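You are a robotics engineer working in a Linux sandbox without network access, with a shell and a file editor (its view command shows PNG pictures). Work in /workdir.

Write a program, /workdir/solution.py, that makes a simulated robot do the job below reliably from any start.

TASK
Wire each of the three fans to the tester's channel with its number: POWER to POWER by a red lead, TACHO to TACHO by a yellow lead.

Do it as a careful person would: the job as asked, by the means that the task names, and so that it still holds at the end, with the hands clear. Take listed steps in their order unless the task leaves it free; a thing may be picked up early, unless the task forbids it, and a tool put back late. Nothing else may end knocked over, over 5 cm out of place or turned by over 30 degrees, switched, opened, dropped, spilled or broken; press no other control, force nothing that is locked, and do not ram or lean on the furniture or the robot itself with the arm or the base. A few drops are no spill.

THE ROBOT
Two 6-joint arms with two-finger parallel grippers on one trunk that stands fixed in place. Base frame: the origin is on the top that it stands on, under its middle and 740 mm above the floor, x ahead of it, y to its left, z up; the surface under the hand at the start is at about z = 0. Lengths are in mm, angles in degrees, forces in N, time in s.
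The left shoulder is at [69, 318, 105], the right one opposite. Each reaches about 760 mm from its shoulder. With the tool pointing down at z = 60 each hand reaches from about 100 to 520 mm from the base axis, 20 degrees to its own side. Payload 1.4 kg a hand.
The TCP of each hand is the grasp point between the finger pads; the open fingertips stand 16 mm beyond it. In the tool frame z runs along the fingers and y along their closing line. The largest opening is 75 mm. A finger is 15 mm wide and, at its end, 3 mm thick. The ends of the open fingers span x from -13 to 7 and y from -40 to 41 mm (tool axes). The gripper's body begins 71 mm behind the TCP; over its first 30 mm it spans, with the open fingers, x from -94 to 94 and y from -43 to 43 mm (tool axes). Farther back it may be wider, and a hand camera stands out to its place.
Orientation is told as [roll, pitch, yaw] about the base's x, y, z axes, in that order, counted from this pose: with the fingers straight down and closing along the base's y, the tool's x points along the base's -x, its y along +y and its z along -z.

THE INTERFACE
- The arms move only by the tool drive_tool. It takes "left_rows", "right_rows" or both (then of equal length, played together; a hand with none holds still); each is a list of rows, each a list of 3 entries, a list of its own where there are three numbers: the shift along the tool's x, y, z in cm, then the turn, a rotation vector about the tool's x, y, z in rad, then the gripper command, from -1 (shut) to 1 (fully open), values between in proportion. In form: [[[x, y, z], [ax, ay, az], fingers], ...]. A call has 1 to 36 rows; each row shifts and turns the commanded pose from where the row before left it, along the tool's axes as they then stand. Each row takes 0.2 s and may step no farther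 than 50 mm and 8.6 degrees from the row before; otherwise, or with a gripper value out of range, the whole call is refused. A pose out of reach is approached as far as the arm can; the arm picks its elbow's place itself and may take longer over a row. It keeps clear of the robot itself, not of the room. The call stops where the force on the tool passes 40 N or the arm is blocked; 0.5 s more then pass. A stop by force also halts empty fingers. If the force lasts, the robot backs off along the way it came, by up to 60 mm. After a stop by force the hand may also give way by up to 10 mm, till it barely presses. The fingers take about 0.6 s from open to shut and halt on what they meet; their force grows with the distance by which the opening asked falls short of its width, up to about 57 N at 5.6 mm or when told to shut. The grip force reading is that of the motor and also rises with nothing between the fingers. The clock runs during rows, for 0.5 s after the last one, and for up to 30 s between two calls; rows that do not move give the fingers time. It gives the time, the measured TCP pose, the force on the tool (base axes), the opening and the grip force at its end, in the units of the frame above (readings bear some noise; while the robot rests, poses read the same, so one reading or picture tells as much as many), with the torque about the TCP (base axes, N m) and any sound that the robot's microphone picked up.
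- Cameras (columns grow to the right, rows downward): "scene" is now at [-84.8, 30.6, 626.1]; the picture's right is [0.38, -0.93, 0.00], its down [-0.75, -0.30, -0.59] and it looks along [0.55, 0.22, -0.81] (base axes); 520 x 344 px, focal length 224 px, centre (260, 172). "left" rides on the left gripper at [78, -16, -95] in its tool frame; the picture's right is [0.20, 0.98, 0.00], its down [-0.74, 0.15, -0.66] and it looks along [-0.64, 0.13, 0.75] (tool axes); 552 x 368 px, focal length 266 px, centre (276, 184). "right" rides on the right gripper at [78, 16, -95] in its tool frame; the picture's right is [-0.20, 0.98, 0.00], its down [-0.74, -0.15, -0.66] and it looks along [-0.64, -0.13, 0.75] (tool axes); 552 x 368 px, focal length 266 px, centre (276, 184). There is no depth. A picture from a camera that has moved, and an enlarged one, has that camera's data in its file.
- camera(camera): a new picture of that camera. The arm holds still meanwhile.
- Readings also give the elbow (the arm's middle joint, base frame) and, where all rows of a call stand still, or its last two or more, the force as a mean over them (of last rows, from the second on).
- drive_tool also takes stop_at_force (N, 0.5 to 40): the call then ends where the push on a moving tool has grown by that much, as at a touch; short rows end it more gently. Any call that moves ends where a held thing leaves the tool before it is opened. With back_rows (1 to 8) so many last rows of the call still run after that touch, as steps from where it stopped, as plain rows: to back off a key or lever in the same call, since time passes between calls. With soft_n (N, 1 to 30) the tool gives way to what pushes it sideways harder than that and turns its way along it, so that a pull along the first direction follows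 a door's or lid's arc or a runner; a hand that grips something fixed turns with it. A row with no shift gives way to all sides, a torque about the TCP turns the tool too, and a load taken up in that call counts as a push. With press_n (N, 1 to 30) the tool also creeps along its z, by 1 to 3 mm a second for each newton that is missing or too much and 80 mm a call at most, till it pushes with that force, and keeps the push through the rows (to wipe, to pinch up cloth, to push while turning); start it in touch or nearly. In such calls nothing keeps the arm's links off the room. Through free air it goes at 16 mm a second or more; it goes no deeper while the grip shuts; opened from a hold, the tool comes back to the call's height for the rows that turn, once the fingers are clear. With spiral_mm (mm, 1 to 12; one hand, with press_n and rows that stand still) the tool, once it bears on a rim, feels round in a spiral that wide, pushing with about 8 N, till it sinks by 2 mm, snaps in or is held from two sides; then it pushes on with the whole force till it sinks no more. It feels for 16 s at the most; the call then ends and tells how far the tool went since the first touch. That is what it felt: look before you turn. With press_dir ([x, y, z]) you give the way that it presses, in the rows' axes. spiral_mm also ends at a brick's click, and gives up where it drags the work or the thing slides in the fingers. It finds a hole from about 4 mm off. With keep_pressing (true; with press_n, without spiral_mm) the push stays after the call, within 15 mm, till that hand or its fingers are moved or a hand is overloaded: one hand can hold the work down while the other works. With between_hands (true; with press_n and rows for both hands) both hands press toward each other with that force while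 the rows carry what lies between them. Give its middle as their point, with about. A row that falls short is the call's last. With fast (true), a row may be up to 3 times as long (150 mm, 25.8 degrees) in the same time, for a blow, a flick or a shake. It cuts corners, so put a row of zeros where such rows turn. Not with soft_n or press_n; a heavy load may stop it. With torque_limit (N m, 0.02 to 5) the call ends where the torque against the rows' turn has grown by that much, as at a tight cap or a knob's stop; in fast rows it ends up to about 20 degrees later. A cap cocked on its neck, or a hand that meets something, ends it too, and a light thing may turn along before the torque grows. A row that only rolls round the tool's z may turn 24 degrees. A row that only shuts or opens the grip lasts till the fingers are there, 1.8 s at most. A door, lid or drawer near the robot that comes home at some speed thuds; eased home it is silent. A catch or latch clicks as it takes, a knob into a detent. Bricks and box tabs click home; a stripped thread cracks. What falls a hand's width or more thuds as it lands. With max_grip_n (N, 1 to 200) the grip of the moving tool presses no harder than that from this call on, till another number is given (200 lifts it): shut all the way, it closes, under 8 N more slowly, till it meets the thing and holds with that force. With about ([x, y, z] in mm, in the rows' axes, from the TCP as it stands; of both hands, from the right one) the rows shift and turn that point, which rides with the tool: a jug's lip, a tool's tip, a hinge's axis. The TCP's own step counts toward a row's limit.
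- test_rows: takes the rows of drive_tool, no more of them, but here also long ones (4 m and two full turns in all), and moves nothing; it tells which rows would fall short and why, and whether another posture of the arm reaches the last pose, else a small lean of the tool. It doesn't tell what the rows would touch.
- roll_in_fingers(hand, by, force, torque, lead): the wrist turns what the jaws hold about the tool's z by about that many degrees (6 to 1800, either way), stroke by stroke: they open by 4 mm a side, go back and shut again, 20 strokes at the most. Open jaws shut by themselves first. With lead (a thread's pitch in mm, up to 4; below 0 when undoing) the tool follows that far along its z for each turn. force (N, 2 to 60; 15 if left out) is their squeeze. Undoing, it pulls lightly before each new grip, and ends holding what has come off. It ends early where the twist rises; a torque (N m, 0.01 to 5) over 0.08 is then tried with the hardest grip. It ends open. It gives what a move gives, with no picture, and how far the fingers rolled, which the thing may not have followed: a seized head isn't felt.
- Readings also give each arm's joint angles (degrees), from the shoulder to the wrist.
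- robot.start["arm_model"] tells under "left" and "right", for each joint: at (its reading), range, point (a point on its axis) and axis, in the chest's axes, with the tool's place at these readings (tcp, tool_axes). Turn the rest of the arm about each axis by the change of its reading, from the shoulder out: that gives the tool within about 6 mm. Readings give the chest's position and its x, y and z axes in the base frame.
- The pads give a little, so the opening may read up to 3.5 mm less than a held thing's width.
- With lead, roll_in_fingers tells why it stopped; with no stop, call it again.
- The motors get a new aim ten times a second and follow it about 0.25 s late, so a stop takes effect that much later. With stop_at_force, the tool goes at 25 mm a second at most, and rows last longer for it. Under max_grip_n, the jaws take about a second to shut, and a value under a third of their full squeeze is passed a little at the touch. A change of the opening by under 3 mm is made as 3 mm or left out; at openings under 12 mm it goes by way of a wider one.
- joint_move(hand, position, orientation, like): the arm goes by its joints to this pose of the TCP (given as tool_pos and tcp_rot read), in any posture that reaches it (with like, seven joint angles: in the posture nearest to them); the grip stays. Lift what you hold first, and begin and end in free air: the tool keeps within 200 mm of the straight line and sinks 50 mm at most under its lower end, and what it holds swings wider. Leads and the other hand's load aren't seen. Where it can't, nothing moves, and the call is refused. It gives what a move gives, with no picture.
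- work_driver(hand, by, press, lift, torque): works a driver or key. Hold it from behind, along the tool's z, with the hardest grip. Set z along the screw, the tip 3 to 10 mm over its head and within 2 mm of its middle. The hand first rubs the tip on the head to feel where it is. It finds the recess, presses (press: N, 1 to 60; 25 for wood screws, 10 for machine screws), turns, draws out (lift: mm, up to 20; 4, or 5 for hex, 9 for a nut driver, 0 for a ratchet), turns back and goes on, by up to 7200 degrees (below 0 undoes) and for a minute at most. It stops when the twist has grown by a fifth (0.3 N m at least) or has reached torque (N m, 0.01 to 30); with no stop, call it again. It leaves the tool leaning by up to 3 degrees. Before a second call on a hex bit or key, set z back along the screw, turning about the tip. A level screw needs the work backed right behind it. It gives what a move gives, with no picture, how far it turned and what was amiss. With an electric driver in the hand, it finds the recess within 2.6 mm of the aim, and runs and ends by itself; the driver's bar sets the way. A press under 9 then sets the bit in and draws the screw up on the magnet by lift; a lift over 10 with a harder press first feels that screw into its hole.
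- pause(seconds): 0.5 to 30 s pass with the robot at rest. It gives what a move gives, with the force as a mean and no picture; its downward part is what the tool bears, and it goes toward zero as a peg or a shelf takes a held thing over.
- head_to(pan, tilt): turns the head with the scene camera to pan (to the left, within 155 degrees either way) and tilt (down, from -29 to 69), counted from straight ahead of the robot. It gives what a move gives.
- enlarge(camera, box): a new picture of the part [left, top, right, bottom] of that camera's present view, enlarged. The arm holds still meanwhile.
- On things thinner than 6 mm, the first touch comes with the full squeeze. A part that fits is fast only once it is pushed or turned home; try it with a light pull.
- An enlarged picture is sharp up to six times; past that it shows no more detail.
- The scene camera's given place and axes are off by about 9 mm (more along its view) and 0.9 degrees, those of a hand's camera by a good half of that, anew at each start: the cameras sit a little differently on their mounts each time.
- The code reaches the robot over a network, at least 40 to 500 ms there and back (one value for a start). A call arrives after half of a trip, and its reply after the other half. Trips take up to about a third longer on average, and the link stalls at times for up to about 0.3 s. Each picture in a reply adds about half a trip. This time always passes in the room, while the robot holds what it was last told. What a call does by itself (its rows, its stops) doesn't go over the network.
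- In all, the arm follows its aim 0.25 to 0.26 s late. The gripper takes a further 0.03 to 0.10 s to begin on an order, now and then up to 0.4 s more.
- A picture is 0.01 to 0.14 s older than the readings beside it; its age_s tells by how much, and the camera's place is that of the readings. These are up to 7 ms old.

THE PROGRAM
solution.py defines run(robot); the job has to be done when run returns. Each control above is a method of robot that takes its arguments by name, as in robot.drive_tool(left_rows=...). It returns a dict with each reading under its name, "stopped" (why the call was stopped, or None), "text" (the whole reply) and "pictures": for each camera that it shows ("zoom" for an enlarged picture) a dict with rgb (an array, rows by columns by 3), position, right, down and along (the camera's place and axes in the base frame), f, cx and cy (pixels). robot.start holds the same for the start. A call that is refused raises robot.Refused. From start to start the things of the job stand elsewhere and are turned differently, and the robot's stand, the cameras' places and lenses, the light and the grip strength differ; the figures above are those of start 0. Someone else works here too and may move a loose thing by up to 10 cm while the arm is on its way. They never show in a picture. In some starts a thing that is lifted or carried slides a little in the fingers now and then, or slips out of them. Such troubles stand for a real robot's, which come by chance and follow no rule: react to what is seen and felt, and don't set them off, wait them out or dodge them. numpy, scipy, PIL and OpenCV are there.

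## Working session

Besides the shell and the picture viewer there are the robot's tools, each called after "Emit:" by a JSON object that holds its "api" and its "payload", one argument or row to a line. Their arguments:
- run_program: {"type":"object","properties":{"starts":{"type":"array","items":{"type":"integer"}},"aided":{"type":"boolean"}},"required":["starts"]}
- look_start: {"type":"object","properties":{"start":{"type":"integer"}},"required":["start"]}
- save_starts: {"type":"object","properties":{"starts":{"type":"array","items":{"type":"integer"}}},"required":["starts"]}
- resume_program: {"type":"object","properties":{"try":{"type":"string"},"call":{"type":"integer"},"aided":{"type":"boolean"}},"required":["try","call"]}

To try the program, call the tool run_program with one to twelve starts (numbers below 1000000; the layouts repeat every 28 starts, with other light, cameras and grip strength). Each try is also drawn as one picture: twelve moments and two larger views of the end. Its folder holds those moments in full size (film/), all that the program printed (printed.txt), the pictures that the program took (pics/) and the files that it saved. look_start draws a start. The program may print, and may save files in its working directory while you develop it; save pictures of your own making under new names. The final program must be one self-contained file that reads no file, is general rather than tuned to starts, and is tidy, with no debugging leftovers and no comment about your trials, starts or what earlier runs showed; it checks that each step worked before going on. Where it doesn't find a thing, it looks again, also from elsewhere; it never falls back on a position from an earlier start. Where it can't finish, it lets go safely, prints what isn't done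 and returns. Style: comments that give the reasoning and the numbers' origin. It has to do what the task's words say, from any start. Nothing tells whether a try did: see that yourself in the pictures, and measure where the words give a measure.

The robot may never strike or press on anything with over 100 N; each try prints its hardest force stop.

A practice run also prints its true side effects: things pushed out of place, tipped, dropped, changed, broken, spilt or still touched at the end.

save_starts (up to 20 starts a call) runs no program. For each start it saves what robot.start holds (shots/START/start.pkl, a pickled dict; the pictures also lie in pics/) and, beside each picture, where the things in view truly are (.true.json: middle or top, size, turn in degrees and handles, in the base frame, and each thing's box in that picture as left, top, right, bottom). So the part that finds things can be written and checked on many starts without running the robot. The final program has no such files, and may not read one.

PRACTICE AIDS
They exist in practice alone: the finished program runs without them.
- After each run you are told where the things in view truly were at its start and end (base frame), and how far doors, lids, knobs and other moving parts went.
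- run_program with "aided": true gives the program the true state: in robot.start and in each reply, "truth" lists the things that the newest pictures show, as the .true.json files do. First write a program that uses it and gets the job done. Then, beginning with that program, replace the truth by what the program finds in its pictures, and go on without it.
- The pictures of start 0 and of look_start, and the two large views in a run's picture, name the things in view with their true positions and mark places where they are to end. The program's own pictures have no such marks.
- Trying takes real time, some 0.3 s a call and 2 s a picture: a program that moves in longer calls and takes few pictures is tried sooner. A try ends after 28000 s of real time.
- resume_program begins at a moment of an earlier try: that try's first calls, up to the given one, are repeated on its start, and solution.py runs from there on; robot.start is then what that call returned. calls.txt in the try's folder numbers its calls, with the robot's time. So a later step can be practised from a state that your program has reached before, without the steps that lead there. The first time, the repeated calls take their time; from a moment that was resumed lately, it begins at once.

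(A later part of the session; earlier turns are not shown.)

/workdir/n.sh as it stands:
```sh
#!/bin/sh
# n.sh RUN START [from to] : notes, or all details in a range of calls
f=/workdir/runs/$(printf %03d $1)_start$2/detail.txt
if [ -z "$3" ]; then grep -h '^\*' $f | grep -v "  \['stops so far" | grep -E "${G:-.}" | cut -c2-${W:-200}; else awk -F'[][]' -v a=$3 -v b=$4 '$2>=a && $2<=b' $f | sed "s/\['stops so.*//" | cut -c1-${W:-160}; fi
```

View /workdir/runs/034_start25/film.png

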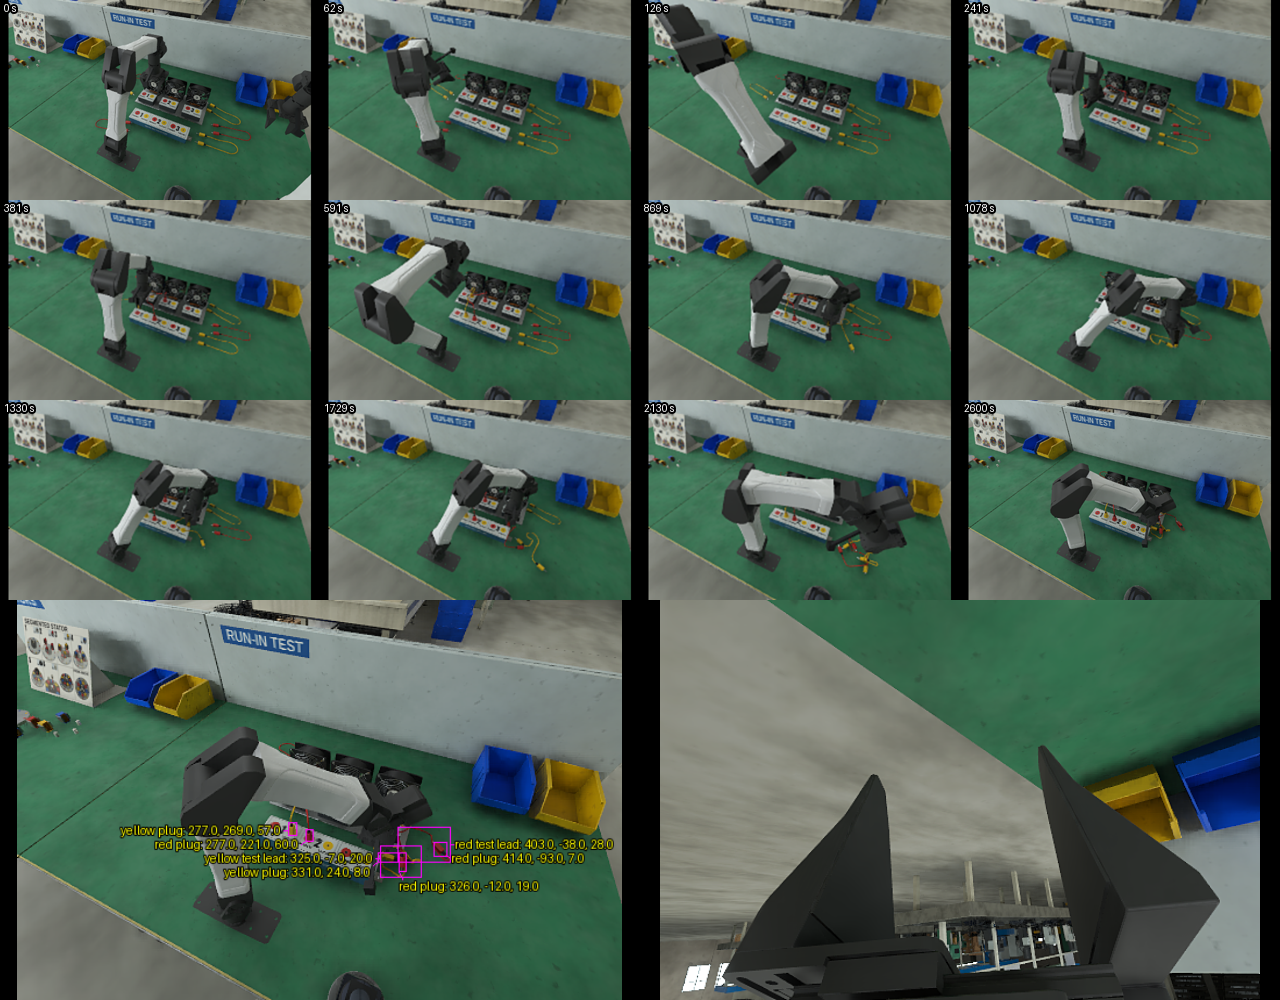

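```bash
cd /workdir; W=230 ./n.sh 34 25 | head -150
```

```text
[28] survey 6 [r(363,162,7)@-82q100, r(316,155,7)@-84q100, r(-99,143,7)@-73q100, r(-54,156,6)@-74q100, y(143,261,9)@-105q100, y(97,273,9)@-105q100]
[30] grasp r(-101,145,8)@-74q100 yaw 106 tilt/lean [-28.   0.] cost 15
[39] draw out to [ 15. 243.   7.] 120 51
[58] push y 140.0 p0 62 tilt -4 [1. 2. 0.] [ 33. -14.  -8.] -> [-2.  0. 29.] 22
[72] insert ('fan', 2, 'red') yaw 0 tip [ 0.5  0.1 -1.2] 0.1 0 -> [  0.7   0.1 -10. ] True
[81] survey 2 [r(36,231,6)@152q100, y(144,261,8)@-104q100]
[84] grasp r(35,229,7)@152q93 yaw -28 tilt/lean [-9.  2.] cost 22
[108] push y 140.0 p0 68 tilt -7 [2. 3. 2.] [ 42.  -5. -11.] -> [-2. -0. 28.] 27
[122] insert ('tester', 2, 'red') yaw 0 tip [ 0.3  0.1 -1.4] 0.2 0 -> [ 0.5 -0.  -9.6] True
[127] grasp y(94,273,9)@-105q100 yaw 75 tilt/lean [-10.  -1.] cost 22
[136] draw out to [ 15. 326.   7.] 120 0
[154] push y 140.0 p0 81 tilt -10 [1. 3. 0.] [ 30. -17.  -7.] -> [-4.  0. 31.] 18
[174] insert ('fan', 1, 'yellow') yaw 0 tip [ 0.4  0.8 -2.3] 0.2 0 -> [  1.4   0.4 -14.7] True
[181] survey 1 [y(68,262,7)@132q100]
[183] grasp y(68,262,9)@132q100 yaw -48 tilt/lean [-0. -0.] cost 35
[206] push y 140.0 p0 90 tilt -10 [1. 3. 2.] [31. -6. -8.] -> [-4.  0. 29.] 22
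[220] insert ('tester', 1, 'yellow') yaw 0 tip [ 0.4  0.1 -1.4] 0.1 0 -> [  0.7   0.2 -14. ] True
[228] grasp r(361,161,10)@-82q100 yaw 78 tilt/lean [ 18. -18.] cost 145
[237] draw out to [ 15. 378.   7.] 120 0
[237] TROUBLE no clear way for the arm
[237] EXC 
[240] lay r(20,305,7)@120q0 pitch 103 cost 6
[241] drive l t553.9 [350. 166.  39.] yaw 65 tilt 17 F[5.1, 1.0, 0.0] w13.2  stopped in row 21 (left hand): the force on the tool passed its limit at 40 N (the readings are from after the 
[242] TROUBLE no clear way for the arm
[242] EXC 
[246] drive l t566.5 [326. 158.  73.] yaw 51 tilt 20 F[16.1, -0.6, -10.3] w74.1   ['left hand out of reach, approached as far as the arm can=row 11 (row 11: joint 4 at its end (1 is at the shoulder); short by 7.0 mm and 3.0 degre
[246] TROUBLE the arm was stopped on its way
[246] EXC 
[250] drive l t578.1 [219. 173. 191.] yaw -5 tilt 17 F[-0.6, -0.1, -0.3] w75.0   ['left hand out of reach, approached as far as the arm can=row 19 (row 19: joint 4 at its end (1 is at the shoulder); short by 8.0 mm and 3.0 degree
[250] TROUBLE the arm was stopped on its way
[250] EXC 
[257] drive l t602.2 [ 50. 169. 250.] yaw 100 tilt 2 F[-0.9, -0.9, -3.2] w75.0   ['left hand out of reach, approached as far as the arm can=row 6 (row 6: joint 4 at its end (1 is at the shoulder); short by 6.0 mm and 4.0 degrees)
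[257] TROUBLE the arm was stopped on its way
[257] EXC 
[259] drive l t604.2 [ 61. 174. 261.] yaw 100 tilt 2 F[-2.7, -1.6, -1.9] w75.0   ['left hand out of reach, approached as far as the arm can=row 3 (row 3: joint 4 at its end (1 is at the shoulder); short by 19.0 mm and 1.0 degrees
[276] survey 6 []
[276] TROUBLE can't find a loose end of the red lead
[276] EXC 
[278] drive l t674.5 [ 45. 275. 239.] yaw 161 tilt -35 F[-0.8, -2.1, -1.6] w75.0   ['left hand out of reach, approached as far as the arm can=row 3 (row 3: joint 4 at its end (1 is at the shoulder); short by 8.0 mm and 1.0 degree
[284] survey 2 [y(-12,-222,8)@96q100, r(120,-272,7)@101q100, r(73,-282,7)@102q100, y(205,-221,8)@76q100, y(251,-230,9)@76q100, y(36,-218,8)@95q100]
[286] grasp y(-15,-223,8)@95q100 yaw -85 tilt/lean [-0. -1.] cost 31
[295] draw out to [  -3. -231.    7.] -125 64
[315] TROUBLE lost sight of the yellow plug in the fingers
[315] EXC 
[318] lay y(-10,-275,7)@-150q0 pitch 25 cost 9
[326] grasp y(-41,-270,7)@-145q100 yaw 34 tilt/lean [-28.  -2.] cost 16
[335] draw out to [  -3. -231.    7.] -125 64
[353] push y -140.0 p0 60 tilt -4 [2. 3. 1.] [25. -3. -8.] -> [ 6.  0. 10.] 87
[368] TROUBLE lost sight of the yellow plug in the fingers
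[368] EXC 
[371] lay y(-10,-275,7)@-150q0 pitch 25 cost 9
[377] tow left [4, 6]
[388] cord [  37. -237.    2.] yaw -150 tilt/lean [-20.   0.] 2.7
[388] draw out to [  -3. -231.    7.] -125 65
[400] survey 2 [y(252,-230,8)@76q100, y(205,-220,9)@77q100, y(10,-303,8)@-140q100, r(78,-284,6)@97q100, r(120,-271,6)@101q100, y(-35,-284,8)@-175q100]
[403] grasp y(7,-302,3)@-140q95 yaw 40 tilt/lean [-28.  -1.] cost 16
[412] draw out to [  -3. -231.    7.] -125 65
[434] TROUBLE lost sight of the yellow plug in the fingers
[434] EXC 
[437] lay y(-10,-275,7)@-150q0 pitch 25 cost 9
[445] grasp y(-15,-271,9)@-146/s0r-20q92 yaw 24 tilt/lean [-26. -20.] cost 20
[454] draw out to [  -3. -231.    7.] -125 64
[472] push y -140.0 p0 64 tilt -5 [4. 0. 1.] [18. -1. -7.] -> [ 3.  0. 12.] 97
[487] TROUBLE lost sight of the yellow plug in the fingers
[487] EXC 
[490] lay y(-10,-275,7)@-150q0 pitch 25 cost 9
[496] tow left [4, 6]
[499] TROUBLE the yellow cord isn't where it was expected
[499] EXC 
[508] survey 2 [y(205,-220,8)@76q100, y(251,-230,9)@76q100, r(120,-271,7)@101q100, r(77,-285,7)@97q100, y(23,-256,8)@-35q100, y(-35,-285,8)@-117q100]
[511] grasp y(-35,-284,3)@-117q99 yaw 51 tilt/lean [-20.   0.] cost 24
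[520] draw out to [  -3. -231.    7.] -125 65
[546] push y -140.0 p0 76 tilt -10 [3. 0. 0.] [ 20. -24.  -7.] -> [3. 0. 5.] 109
[561] TROUBLE lost sight of the yellow plug in the fingers
[561] EXC 
[564] lay y(-10,-275,7)@-150q0 pitch 25 cost 9
[572] grasp r(75,-287,9)@96q100 yaw -85 tilt/lean [9. 9.] cost 52
[581] draw out to [ -37. -286.    7.] -135 5
[601] TROUBLE lost sight of the red plug in the fingers
[601] EXC 
[604] lay r(-10,-275,7)@-150q0 pitch 25 cost 9
[612] TROUBLE the red plug isn't where it was seen
[612] EXC 
[617] survey 1 [r(-5,-326,8)@-90q89, r(-43,-307,7)@-136q100, y(205,-220,7)@77q94, y(251,-230,8)@76q100, y(45,-280,7)@-52q93]
[617] tow left [4, 6]
[627] cord [  -1. -266.    2.] yaw 44 tilt/lean [-10.   0.] 4.8
[627] draw out to [ -37. -286.    7.] -135 5
[637] survey 1 [r(-108,-300,10)@-138/s3r-33q92, r(-35,-191,6)@152q85, y(-86,-314,8)@-110q100, y(250,-230,9)@76q100, y(204,-220,9)@76q100, y(-4,-189,7)@70q83]
[639] grasp r(-108,-304,12)@-138/s3r-34q92 yaw 26 tilt/lean [-20. -34.] cost 15
[648] draw out to [ -37. -286.    7.] -135 5
[672] TROUBLE lost sight of the red plug in the fingers
[672] EXC 
[675] lay r(-10,-275,7)@-150q0 pitch 25 cost 9
[683] grasp r(-15,-288,15)@-119/s-16r-4q92 yaw 47 tilt/lean [-24.  -7.] cost 34
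[692] draw out to [ -37. -286.    7.] -135 5
[717] TROUBLE lost sight of the red plug in the fingers
[717] EXC 
[720] lay r(-10,-275,7)@-150q0 pitch 25 cost 9
[726] tow left [4, 6]
[729] TROUBLE the red cord isn't where it was expected
[729] EXC 
[735] survey 1 [r(-35,-220,6)@-20q100, r(-26,-276,5)@-167q84, y(251,-230,10)@76q100, y(205,-220,7)@77q94, y(8,-223,8)@59q100, y(-81,-322,8)@-112q97]
[741] grasp r(-24,-276,15)@-157/s19r-29q89 yaw -2 tilt/lean [-30. -25.] cost 11
[750] draw out to [ -37. -286.    7.] -135 5
[773] TROUBLE lost sight of the red plug in the fingers
[773] EXC 
[776] lay r(-10,-275,7)@-150q0 pitch 25 cost 9
[785] grasp y(203,-223,10)@77q97 yaw -111 tilt/lean [-14.  19.] cost 67
[794] draw out to [ -52. -322.    7.] -140 7
[813] push y -140.0 p0 77 tilt -10 [ 3.  1. -0.] [  2. -10.  -3.] -> [7. 0. 3.] 118
[813] lay y(-10,-275,7)@-150q0 pitch 118 cost 9
[815] lay y(-40,-245,7)@-165q0 pitch 118 cost 62
[817] lay y(20,-215,7)@60q0 pitch 118 cost 83
[825] grasp y(6,-229,9)@63q99 yaw -114 tilt/lean [-20.   9.] cost 30
[834] draw out to [ -52. -322.    7.] -140 7
[847] drive l t2077.7 [  37. -147.   48.] yaw -1 tilt -8 F[0.2, -1.0, -0.6] w0.0  stopped in row 10 (left hand): the held thing left the tool; the commanded pose is now the measured one 
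[847] TROUBLE the arm was stopped
[847] EXC 
[855] survey 1 [r(-43,-227,7)@32q94, y(-38,-303,8)@-175q80, y(58,-157,8)@-123q100, y(-17,-248,7)@134q82]
[857] grasp y(-38,-302,16)@-171/s9r21q92 yaw 20 tilt/lean [-11.  -1.] cost 62
[866] draw out to [ -52. -322.    7.] -140 7
[883] push y -140.0 p0 73 tilt -8 [ 2.  3. -0.] [16. -2. -4.] -> [-3.  0. 30.] 14
[900] insert ('fan', 3, 'yellow') yaw 0 tip [ 0.5 -0.1  0.5] 0.0 0 -> [  1.5  -0.1 -10.5] False
[902] rocked True
[908] survey 1 [r(-43,-226,7)@33q100, y(-17,-247,8)@139q96, y(-24,-303,9)@143q94]
[910] grasp y(-19,-250,14)@143q100 yaw -37 tilt/lean [ 2. -0.] cost 32
[928] drive l t2265.5 [  34. -144.   57.] yaw 0 tilt 15 F[1.4, -0.1, -0.1] w0.6  stopped in row 6 (left hand): the held thing left the tool; the commanded pose is now the measured one 
[928] TROUBLE the arm was stopped
[928] EXC 
[940] drive l t2287.3 [ 134. -137.  109.] yaw -2 tilt 19 F[0.5, -0.5, 1.7] w8.1   ['heard=pop, thud']
[940] unplugged ('fan', 3, 'yellow') 8.1
[940] TROUBLE the yellow plug has left the fingers
[940] EXC 
[952] survey 1 [r(-44,-225,7)@34q100, y(52,-131,9)@145/s0r-24q92, y(57,-169,8)@107q100, y(-29,-325,8)@-160q97]
[954] grasp y(-33,-328,10)@-161q93 yaw 30 tilt/lean [-28.  -2.] cost 23
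[963] draw out to [ -52. -322.    7.] -140 7
[979] push y -140.0 p0 66 tilt -6 [2. 3. 0.] [12.  2. -3.] -> [-2. -0. 30.] 16
[991] insert ('fan', 3, 'yellow') yaw 0 tip [ 0.6  1.  -1.3] 0.2 0 -> [  0.9   0.3 -10.5] False
[994] rocked True
[999] survey 1 [y(54,-172,9)@112q100, y(18,-252,9)@-175q85]
[1001] grasp y(14,-255,9)@-176q93 yaw 4 tilt/lean [ 0. -1.] cost 31
[1020] TROUBLE the yellow plug has left the fingers
[1020] EXC 
[1024] drive l t2484.2 [  35. -234.   22.] yaw -51 tilt -0 F[-3.3, 3.6, -0.4] w3.0  stopped in row 33 (left hand): the force on the tool passed its limit at 219 N (the readings are from after th ['heard=thud']
[1034] drive l t2506.3 [ 135. -161.  111.] yaw -0 tilt 19 F[-0.9, 0.1, -1.5] w13.2   ['heard=pop']
[1034] unplugged ('fan', 3, 'yellow') 13.2
[1035] draw out to [ -52. -322.    7.] -140 7
[1059] insert ('fan', 3, 'yellow') yaw 0 tip [ 0.2  0.7 -1.2] 0.2 0 -> [  0.4  -0.  -13.4] True
[1064] survey 1 [r(137,-289,6)@54q94, y(2,-278,8)@-159q100, y(52,-170,9)@99q84, y(73,-214,8)@49q73]
[1066] grasp y(-1,-280,10)@-158q100 yaw 21 tilt/lean [-9. -1.] cost 24
```

```bash
cd /workdir; W=330 ./n.sh 34 25 220 246; echo; W=230 ./n.sh 34 25 295 316; echo; W=330 ./n.sh 34 25 1010 1026
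```

```text
[220] orient 300
*[220] insert ('tester', 1, 'yellow') yaw 0 tip [ 0.4  0.1 -1.4] 0.1 0 -> [  0.7   0.2 -14. ] True
[221] drive l t505.7 [-15.  74.  69.] yaw -1 tilt 23 F[-0.6, -0.4, 0.6] w25.8   
[222] drive l t509.3 [-59.  75. 136.] yaw -1 tilt 23 F[0.5, 1.0, -1.3] w25.8   
[224] drive l t518.9 [306.  96. 205.] yaw 69 tilt 1 F[10.3, 1.6, 5.0] w39.9   
[225] drive l t522.9 [347. 173.  50.] yaw 102 tilt -23 F[0.8, 0.3, -0.7] w39.9   
[226] relocate r(360,163,8)@-82q100
[227] drive l t527.5 [347. 160.  54.] yaw 78 tilt 18 F[-1.4, -0.2, -0.9] w39.9   
[228] relocate r(361,161,10)@-82q100
*[228] grasp r(361,161,10)@-82q100 yaw 78 tilt/lean [ 18. -18.] cost 145
[229] drive l t530.3 [351. 160.  35.] yaw 78 tilt 18 F[2.1, 0.0, -0.8] w39.9   
[230] relocate r(361,162,9)@-82q100
[231] drive l t532.6 [357. 162.  45.] yaw 78 tilt 18 F[-2.5, 1.3, -1.3] w30.0   
[232] drive l t534.2 [356. 163.  36.] yaw 78 tilt 18 F[-0.2, -0.3, 0.4] w30.0   
[233] drive l t536.3 [356. 164.  24.] yaw 79 tilt 18 F[3.2, -0.2, 3.6] w30.0   
[233] descended [ 0.4 -0.2 -2.9  0.2  0.   0. ]
[234] drive l t538.5 [358. 163.  25.] yaw 79 tilt 18 F[-6.6, -0.4, 1.0] w13.8 {'max_grip_n': 20}  
[235] drive l t540.4 [356. 164.  33.] yaw 79 tilt 17 F[-2.7, 0.0, -1.3] w13.5   
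[236] drive l t542.8 [341. 163.  25.] yaw 78 tilt 16 F[3.1, -0.3, 3.5] w13.5   
[237] hold [16.7  0.7 13.9] 103 0.83
*[237] draw out to [ 15. 378.   7.] 120 0
*[237] TROUBLE no clear way for the arm
*[237] EXC 
[239] drive l t545.6 [341. 163.  25.] yaw 77 tilt 15 F[2.3, 0.6, 3.8] w13.2 {'max_grip_n': 30}  
[240] drive l t548.5 [336. 162.  22.] yaw 78 tilt 15 F[1.9, -0.1, 12.4] w13.2   
*[240] lay r(20,305,7)@120q0 pitch 103 cost 6
*[241] drive l t553.9 [350. 166.  39.] yaw 65 tilt 17 F[5.1, 1.0, 0.0] w13.2  stopped in row 21 (left hand): the force on the tool passed its limit at 40 N (the readings are from after the 
[242] drive l t555.3 [337. 165.  36.] yaw 61 tilt 16 F[1.3, -0.6, -0.3] w30.3   
*[242] TROUBLE no clear way for the arm
*[242] EXC 
[244] drive l t560.1 [329. 164.  30.] yaw 62 tilt 14 F[8.0, 0.1, 10.1] w73.8   
[245] drive l t562.7 [315. 163.  20.] yaw 66 tilt 9 F[17.9, 3.1, 11.2] w29.1   
*[246] drive l t566.5 [326. 158.  73.] yaw 51 tilt 20 F[16.1, -0.6, -10.3] w74.1   ['left hand out of reach, approached as far as the arm can=row 11 (row 11: joint 4 at its end (1 is at the shoulder); short by 7.0 mm and 3.0 degrees)']
*[246] TROUBLE the arm was stopped on its way
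*[246] EXC 

[295] hold [17.   0.1  8. ] 92 0.88
*[295] draw out to [  -3. -231.    7.] -125 64
[296] drive l t723.1 [ -40. -233.  364.] yaw -59 tilt 53 F[1.6, -1.3, 2.0] w13.5   
[297] drive l t725.0 [ -65. -230.  366.] yaw -62 tilt 53 F[0.4, -0.9, 1.3] w13.5   
[298] drive l t730.2 [ -61. -216.  217.] yaw -61 tilt 43 F[-0.2, -1.1, 0.7] w13.5   
[299] hold [16.5  0.1  8. ] 94 1.0
[300] drive l t737.3 [  39. -139.   78.] yaw -1 tilt 36 F[0.5, -0.3, 0.3] w13.5   
[301] orient 253
[302] drive l t740.5 [  50. -141.   57.] yaw 0 tilt 38 F[-3.0, 3.0, 6.6] w13.5   
[303] drive l t742.1 [  51. -141.   50.] yaw 1 tilt 38 F[-1.6, 0.6, 1.9] w13.8 {'max_grip_n': 2}  
[304] drive l t745.3 [  39. -140.   52.] yaw 1 tilt 36 F[3.1, 0.6, -2.0] w13.8   
[305] drive l t747.5 [  35. -139.   59.] yaw 1 tilt 35 F[3.8, -0.4, -0.5] w13.8   
[306] drive l t750.6 [  27. -139.   59.] yaw -1 tilt 15 F[0.8, 1.5, 1.4] w13.8   
[307] drive l t753.8 [  31. -140.   54.] yaw -1 tilt -9 F[1.9, 1.3, 2.4] w13.8   
[308] drive l t755.4 [  31. -140.   54.] yaw -1 tilt -9 F[1.3, 1.7, 1.6] w12.9 {'max_grip_n': 60}  
[309] drive l t758.9 [  38. -137.   91.] yaw -1 tilt 17 F[1.3, -1.9, 0.7] w12.9   
[310] hold [-2.2  0.1 29. ] 26 0.3
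[311] drive l t761.6 [  23. -137.  110.] yaw -1 tilt 17 F[0.6, 0.1, -2.0] w12.9   
[312] hold [-3.1  0.2 30.7] 27 0.28
[313] drive l t764.3 [   9. -137.  130.] yaw -1 tilt 17 F[0.9, -0.6, -0.6] w12.9   
[314] hold [-3.5  0.3 31.5] 28 0.26
[315] drive l t767.0 [  -5. -138.  151.] yaw -1 tilt 17 F[1.2, 0.3, -0.2] w12.9   
*[315] TROUBLE lost sight of the yellow plug in the fingers
*[315] EXC 

[1010] hold [14.  -0.6 21.6] 65 0.4
[1011] drive l t2451.2 [  54. -233.   43.] yaw 1 tilt 33 F[-0.5, -1.3, -0.5] w15.3   
[1012] drive l t2454.0 [  55. -148.   48.] yaw 1 tilt 34 F[1.0, -2.5, -0.9] w15.6   
[1013] orient 155
[1014] drive l t2456.2 [  51. -138.   48.] yaw 0 tilt 37 F[1.6, -1.1, 0.0] w15.6   
[1015] drive l t2457.3 [  52. -138.   49.] yaw 1 tilt 38 F[4.7, -6.2, 0.2] w16.2 {'max_grip_n': 2}  
[1016] drive l t2460.7 [  32. -140.   59.] yaw -0 tilt 35 F[-2.1, 5.5, -1.9] w2.4   
[1017] drive l t2463.8 [  32. -141.   58.] yaw 1 tilt 15 F[-0.7, 1.0, 0.5] w3.6   
[1018] drive l t2467.0 [  34. -141.   55.] yaw -1 tilt -9 F[0.9, 1.1, 1.0] w3.6   
[1019] drive l t2468.6 [  33. -141.   55.] yaw -0 tilt -9 F[0.6, 0.9, 2.2] w2.4 {'max_grip_n': 60}  
[1020] drive l t2473.2 [  54. -144.   62.] yaw 1 tilt 16 F[2.2, -1.1, -0.5] w2.4   
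*[1020] TROUBLE the yellow plug has left the fingers
*[1020] EXC 
[1022] drive l t2474.8 [  54. -144.   63.] yaw 1 tilt 16 F[0.2, -0.4, 0.4] w3.0 {'max_grip_n': 30}  
[1023] drive l t2476.8 [  54. -148.   59.] yaw 2 tilt 12 F[-1.8, 1.2, -1.4] w3.0   
*[1024] drive l t2484.2 [  35. -234.   22.] yaw -51 tilt -0 F[-3.3, 3.6, -0.4] w3.0  stopped in row 33 (left hand): the force on the tool passed its limit at 219 N (the readings are from after th ['heard=thud']
[1025] drive l t2485.4 [  34. -235.   23.] yaw -51 tilt -0 F[-1.4, 1.3, -1.3] w30.0   
[1026] drive l t2490.7 [  88. -165.  144.] yaw -1 tilt 20 F[2.7, -2.0, 1.0] w26.1   
```

```bash
cd /workdir; cat ls.py; python3 ls.py 34 25:295-316 4 0.6
```

```text
# ls.py RUN  START:call,call,a-b[ START:...]  cols scale ; call "s" = all scene snapshots, "e" = last snapshot
import os; os.path.exists('/workdir/view/a.png') and os.remove('/workdir/view/a.png')
exec(open('/workdir/dev/lib.py').read())
n=int(sys.argv[1]); ims=[]; cols=int(sys.argv[-2]); sc=float(sys.argv[-1])
for spec in sys.argv[2:-2]:
    ss,calls=spec.split(':')
    for s in ([ss] if ss else sorted(int(d.split('start')[1]) for d in glob.glob(f'/workdir/runs/{n:03d}_start*'))):
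        L=log(n,s)
        for c in calls.split(','):
            if c=='s': P=[p for p in L if p['cam']=='scene']
            elif c=='e': P=[p for p in L if p['cam']=='scene'][-1:]
            elif '-' in c: a,b=map(int,c.split('-')); P=[p for p in L if a<=p['n']<=b]
            else: P=[p for p in L if p['n']>=int(c)][:1]
            ims+=[tile(p['rgb'],f"s{s} [{p['n']}]",sc) for p in P]
sheet(ims,cols); print(len(ims))
7
```

View /workdir/view/a.png

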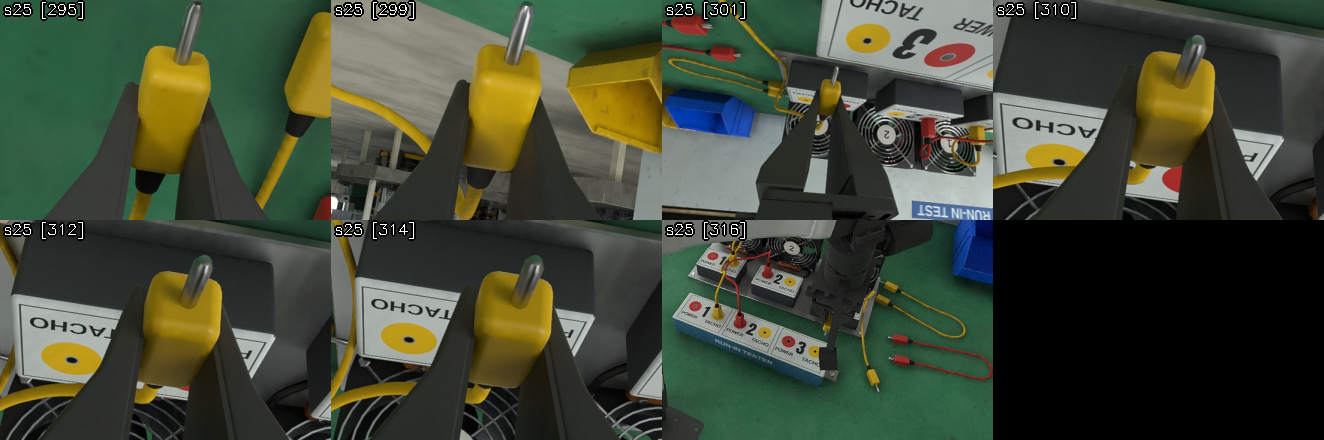

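```bash
cd /workdir; cat dev/lib.py; sed -n 1,200p dev/p1_vision.py
```

```text
import glob,pickle,time,sys
for _f in sorted(glob.glob('/workdir/dev/p[0-9]_*.py')): exec(compile(open(_f).read(),_f,'exec'))
def note(*a,**k): print(*a)
detail=note
class Pic(dict):
    def __missing__(s,k):
        if k!='rgb': raise KeyError(k)
        return cv2.imdecode(s['jpg'],1)[...,::-1].copy()
def log(n,s='*'):
    d=glob.glob(f'/workdir/runs/{n:03d}_start{s}')[0]
    return [Pic(p,dir=d) for p in pickle.load(open(d+'/log.pkl','rb'))]
def pic(n,s,call): return next(p for p in log(n,s) if p['n']>=call)
def view_of(p): return View(p,Pose(*p['pose']))
def tool_of(p,h=None):
    r=p['r']; h=h or p['cam']; return Pose(r[h+'_tool_pos'],Rotation.from_euler('xyz',r[h+'_tcp_rot'],degrees=True).as_matrix()@DOWN)
np.set_printoptions(suppress=True,linewidth=200)
def sheet(ims,cols,path='/workdir/view/a.png'):
    ims=list(ims)
    while len(ims)%cols: ims.append(ims[0]*0)
    cv2.imwrite(path,np.vstack([np.hstack(ims[i:i+cols]) for i in range(0,len(ims),cols)])[...,::-1])
def tile(im,text,sc):
    im=cv2.resize(np.asarray(im,'u1'),(int(552*sc),int(368*sc)),interpolation=cv2.INTER_AREA).copy(); cv2.putText(im,text,(3,14),0,.5,(0,0,0),3); cv2.putText(im,text,(3,14),0,.5,(255,255,255),1); return im
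def draw_plug(im,v,pose,col=(0,255,255)):
    for sh in (BODY_SHAPE,RELIEF_SHAPE):
        cv2.polylines(im,[(cv2.convexHull(v.project(pose(sh)).astype('f4'))*16).astype('i4')],True,col,1,cv2.LINE_AA,4)
def fake_arm(n,s,call,side=None):
    "an Arm as it was at a picture of a run"
    p=next(p for p in log(n,s) if p['n']>=call and 'station' in p)
    rig=Rig.__new__(Rig); rig.reply=p['r']; rig.seated=dict.fromkeys(p['seated'],0); rig.sounds=[]
    a=Arm.__new__(Arm); a.rig=rig; a.side=side or p['cam']; a.errors=p['errors'].copy(); a.errors[6:]=0; rig.station=Pose(*p['station'])
    a.mount=Pose(*p['mount']); a.held=p['held'] and Pose(*p['held']); a.opening=30; a.aim=a.read
    q=next(q for q in log(n,s) if q['cam']==a.side and q['f']<300); a.lens=View(q,a.mount)
    return a
def arm_at(n,s,call,side):
    "an Arm at any picture (also a scene snapshot)"
    L=log(n,s); prev=[p for p in L if p['n']<=call and 'station' in p and p['cam']==side][-1]
    a=fake_arm(n,s,prev['n'],side); p=next(p for p in L if p['n']>=call); a.rig.reply=p['r']; a.aim=a.read
    a.rig.seated=dict.fromkeys([q for q in L if q['n']<=call and 'seated' in q][-1]['seated'],0); a.opening=max(p['r'][side+'_width'],0)
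    return a


class View:
    def __init__(self, picture, pose, gains=1.0):
        self.rgb = picture["rgb"].astype(np.float32) * np.float32(gains)
        self.f = picture["f"]
        self.centre = np.array([picture["cx"], picture["cy"]]) - 0.5
        self.size = np.array(self.rgb.shape[1::-1])
        self.pose = pose
        r, g, b = cv2.split(cv2.GaussianBlur(self.rgb, (0, 0), 0.7))
        self.tint = {"red": r - 1.4 * g + 0.4 * b, "yellow": 0.25 * r + 0.75 * g - b - 0.6 * np.maximum(g - r, 0),
                     "green": g - 0.7 * r - 0.3 * b}
        self.mask = {"red": (self.tint["red"] > 0.22 * r + 5) & (g - b < 0.35 * (r - g)),
                     "yellow": (self.tint["yellow"] > 0.3 * g + 6) & (r > 0.92 * g) & (r < 1.6 * g),
                     "green": self.tint["green"] > 0.12 * g + 2}
        self.light = (r + g + b) / 3
        self.mat_light = np.median(self.light[self.mask["green"]]) if self.mask["green"].mean() > 0.02 else 80.0
        self.mask["dark"] = np.clip(2.2 - 2.6 * self.light / self.mat_light, 0, 1) * ~self.mask["green"]
        self.hidden = np.zeros(self.light.shape, bool)

    def project(self, points, pose=None):
        pose = pose or self.pose
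        q = (np.asarray(points, float) - pose.p) @ pose.R
        return self.centre + self.f * q[..., :2] / np.maximum(q[..., 2:], 1.0)

    def rays(self, uv, pose=None):
        uv = np.asarray(uv, float)
        d = np.concatenate([(uv - self.centre) / self.f, np.ones(uv.shape[:-1] + (1,))], -1)
        return d @ (pose or self.pose).R.T

    def on_plane(self, uv, z, pose=None):
        pose = pose or self.pose
        d = self.rays(uv, pose)
        return pose.p + d * ((z - pose.p[2]) / np.minimum(d[..., 2:], -1e-3))

    def inside(self, uv, margin=0):
        return np.all((uv >= margin) & (uv <= self.size - 1 - margin), -1)

    def scale(self, point):
        return self.f / max((np.asarray(point) - self.pose.p) @ self.pose.R[:, 2], 1.0)


def sample(image, uv):
    uv = np.asarray(uv, np.float32)
    grid = uv.reshape(-1, uv.shape[-2], 2) if uv.ndim > 1 else uv.reshape(1, 1, 2)
    out = cv2.remap(image.astype(np.float32), grid, None, cv2.INTER_LINEAR)
    return out.reshape(uv.shape[:-1] + image.shape[2:])


def falling_edges(image, inner, outer, allowed):
    steps = np.linspace(0, 1, 41)
    uv = inner[:, None] + (outer - inner)[:, None] * steps[:, None]
    profile = sample(image, uv)
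    drop = np.maximum(profile[:, :-2] - profile[:, 2:], 0)
    peak = np.argmax(drop * allowed(uv[:, 1:-1]), 1)
    rows, index = np.arange(len(peak)), np.arange(drop.shape[1])
    weight = np.maximum(drop - 0.5 * drop[rows, peak][:, None], 0)
    gaps = np.cumsum(weight == 0, 1)
    weight = weight * (gaps == gaps[rows, peak][:, None])
    at = ((weight * index).sum(1) / (weight.sum(1) + 1e-9) + 1) / 40
    found = (drop * allowed(uv[:, 1:-1]))[rows, peak] > 0
    return inner + (outer - inner) * at[:, None], found & (at > 0.08) & (at < 0.92)


def plane_grid(low, high, z, step):
    xs, ys = np.arange(low[0], high[0], step), np.arange(low[1], high[1], step)
    return np.stack(np.broadcast_arrays(xs[:, None], ys[None], z), -1)


def disc_scores(view, grid, step):
    uv = view.project(grid)
    n = int(20 / step)
    radius = np.hypot(*np.mgrid[-n:n + 1, -n:n + 1]) * step
    disc, ring = radius < DISC_RADIUS - 1, (radius > DISC_RADIUS + 2) & (radius < DISC_RADIUS + 7)
    mean = lambda image, shape: cv2.filter2D(sample(image, uv), -1, (shape / shape.sum()).astype(np.float32))
    mat = mean(view.mask["green"], ring)
    return {colour: np.maximum(mean(view.mask[colour], disc) - mean(view.mask[colour], ring) - mat, 0)
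            for colour in PIN}


def disc_edges(view, reach):
    edges, centres = [np.zeros((0, 2))], [np.zeros((0, 3))]
    for (_, _, colour), jack in JACKS.items():
        pixel = 1 / view.scale(jack)
        if not view.inside(view.project(jack), -DISC_RADIUS / pixel) or pixel > 4 or pixel < 0.02:
            continue
        span = min(reach + 3 * pixel, 8.0)
        inner, outer = (view.project(jack + SPOKES * (DISC_RADIUS + d)) for d in (-span, span))
        uv, found = falling_edges(view.tint[colour], inner, outer, lambda uv: 1.0)
        skip = unit(outer - inner) * (2.5 + 0.3 / pixel)
        within, beyond = (sample(view.tint[colour], uv + s) for s in (-skip, skip))
        bright_in, bright_out = (sample(view.light, uv + s) for s in (-skip, skip))
        found &= view.inside(uv + skip) & view.inside(uv - skip) & (within > 0.15 * bright_in + 5)
        found &= (np.abs(beyond) < 0.35 * within) & (bright_out > 0.95 * bright_in)
        if found.sum() >= 10:
            edges.append(uv[found])
            centres.append(np.tile(jack, (found.sum(), 1)))
    return np.vstack(edges), np.vstack(centres)


def disc_middles(view, search):
    step, n = 2.0, int(search / 2)
    grid = plane_grid((-80, -240), (220, 240), PANEL_Z, step)
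    scores = disc_scores(view, grid, step)
    pairs = []
    for (_, _, colour), jack in JACKS.items():
        i, j = np.round((jack - grid[0, 0])[:2] / step).astype(int)
        window = np.s_[i - n:i + n + 1, j - n:j + n + 1]
        score = scores[colour][window]
        if score.max() > 0.55:
            pairs.append((jack, view.project(grid[window][score > 0.95 * score.max()].mean(0))))
    return pairs


def locate_camera(view, search):
    """Correct view.pose by the jacks' discs. Returns the number of rim points that fit."""
    guess, sigma = view.pose, np.array([8.0] * 3 + [2.0] * 3)
    starts = [np.zeros(6)]
    pairs = disc_middles(view, search)
    if pairs:
        jacks, middles = (np.array(a) for a in zip(*pairs))
        d = np.zeros(6)
        for tolerance in (30, 10, 5, 3, 3):
            d = improve(lambda d: (view.on_plane(middles, PANEL_Z, guess.nudged(d)) - jacks)[:, :2].ravel(),
                        d, sigma, 2.0, tolerance)
        starts.append(d)
    best = (0, guess)
    for d in starts:
        for reach in (6.0, 4.0, 2.0, 1.0):
            view.pose = guess.nudged(d)
            uv, centres = disc_edges(view, reach)
            if len(uv) == 0:
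                break
            pixel = np.linalg.norm(centres - view.pose.p, axis=1) / view.f

            def misfit(d):
                radius = np.linalg.norm(view.on_plane(uv, PANEL_Z, guess.nudged(d)) - centres, axis=1)
                return (radius - DISC_RADIUS + 0.4 * pixel) / (0.05 + 0.4 * pixel)

            for tolerance in (8, 4, 2, 1.5):
                d = improve(misfit, d, sigma, 3.0, tolerance * reach)
        else:
            best = max(best, (int((np.abs(misfit(d)) < 2.5).sum()), guess.nudged(d)), key=lambda c: c[0])
    view.pose = best[1]
    return best[0]


def improve(misfit, d, sigma, noise, tolerance):
    r = misfit(d)
    jacobian = np.array([misfit(d + 0.01 * e) - r for e in np.eye(len(d))]).T / 0.01
    weighted = jacobian.T / (noise ** 2 * (1 + (r / tolerance) ** 2))
    return d - np.linalg.solve(weighted @ jacobian + np.diag(sigma ** -2.0), weighted @ r + d / sigma ** 2)


def plug_shapes():
    ball = unit(np.array([p for p in np.mgrid[-4:5, -4:5, -4:5].reshape(3, -1).T if np.abs(p).max() == 4]) + 1e-6)
    half = np.array([BODY_WIDTH, BODY_WIDTH, BODY_LENGTH]) / 2
    body = np.vstack([sign * (half - BODY_ROUNDING + BODY_ROUNDING * ball[(ball >= 0).all(1)])
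                      for sign in np.mgrid[-1:2:2, -1:2:2, -1:2:2].reshape(3, -1).T]) - Z * half[2]
    relief = np.vstack([SPOKES * radius - Z * (BODY_LENGTH + depth)
                        for radius, depth in zip(RELIEF_RADII, (0, RELIEF_LENGTH))])
    return body, relief


SPOKES = np.array([turn(Z * a)[:, 0] for a in np.arange(0, 360, 7.5)])
BODY_SHAPE, RELIEF_SHAPE = plug_shapes()


def nearest_on_silhouette(view, plug, shape, uv):
    corners = view.project(plug(shape))
    first = cv2.convexHull(corners.astype(np.float32), returnPoints=False)[:, 0]
    second = np.roll(first, -1)
    edges = corners[second] - corners[first] + 1e-9
    normals = unit(edges[:, ::-1] * [1, -1])
    distances = uv @ normals.T - (corners[first] * normals).sum(1)
    k = distances.argmax(1)
    share = np.clip(((uv - corners[first[k]]) * edges[k]).sum(1) / (edges[k] ** 2).sum(1), 0, 1)[:, None]
    return distances.max(1), shape[first[k]] * (1 - share) + shape[second[k]] * share, normals[k]


def outline(view, colour, region):
    contour = max(cv2.findContours(region.astype(np.uint8), cv2.RETR_EXTERNAL, cv2.CHAIN_APPROX_NONE)[0], key=len)
    points = contour[:, 0].astype(float)
    n = int(np.clip(len(points) / 80, 2, 5))
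    tangent = np.roll(points, -n, 0) - np.roll(points, n, 0) + 1e-6
    across = unit(tangent[:, ::-1] * [-1, 1]) * (n + 1)
    uv, found = falling_edges(view.tint[colour], points - across, points + across, lambda uv: 1.0)
    inner, outer = (sample(view.tint[colour], uv + sign * across) for sign in (-1, 1))
    uv = uv[found & view.inside(uv, 2) & (outer < 0.6 * inner) & (sample(view.hidden, uv) < 0.5)]
    return uv[::len(uv) // 160 + 1]


def fit_plug(view, uv, guess, sigma, d):
    scale = view.scale(guess.p)
    noise = 0.3 + 0.03 * scale
    for tolerance in np.geomspace(5, 0.1, 14) * scale:
        plug = guess.nudged(d)
        body, relief = (nearest_on_silhouette(view, plug, shape, uv) for shape in (BODY_SHAPE, RELIEF_SHAPE))
        notch = (plug.inverse()(view.pose.p)[2] < -BODY_LENGTH) & (-relief[0] > body[0])
        points, normals = (np.where(notch[:, None], relief[k], body[k]) for k in (1, 2))
```

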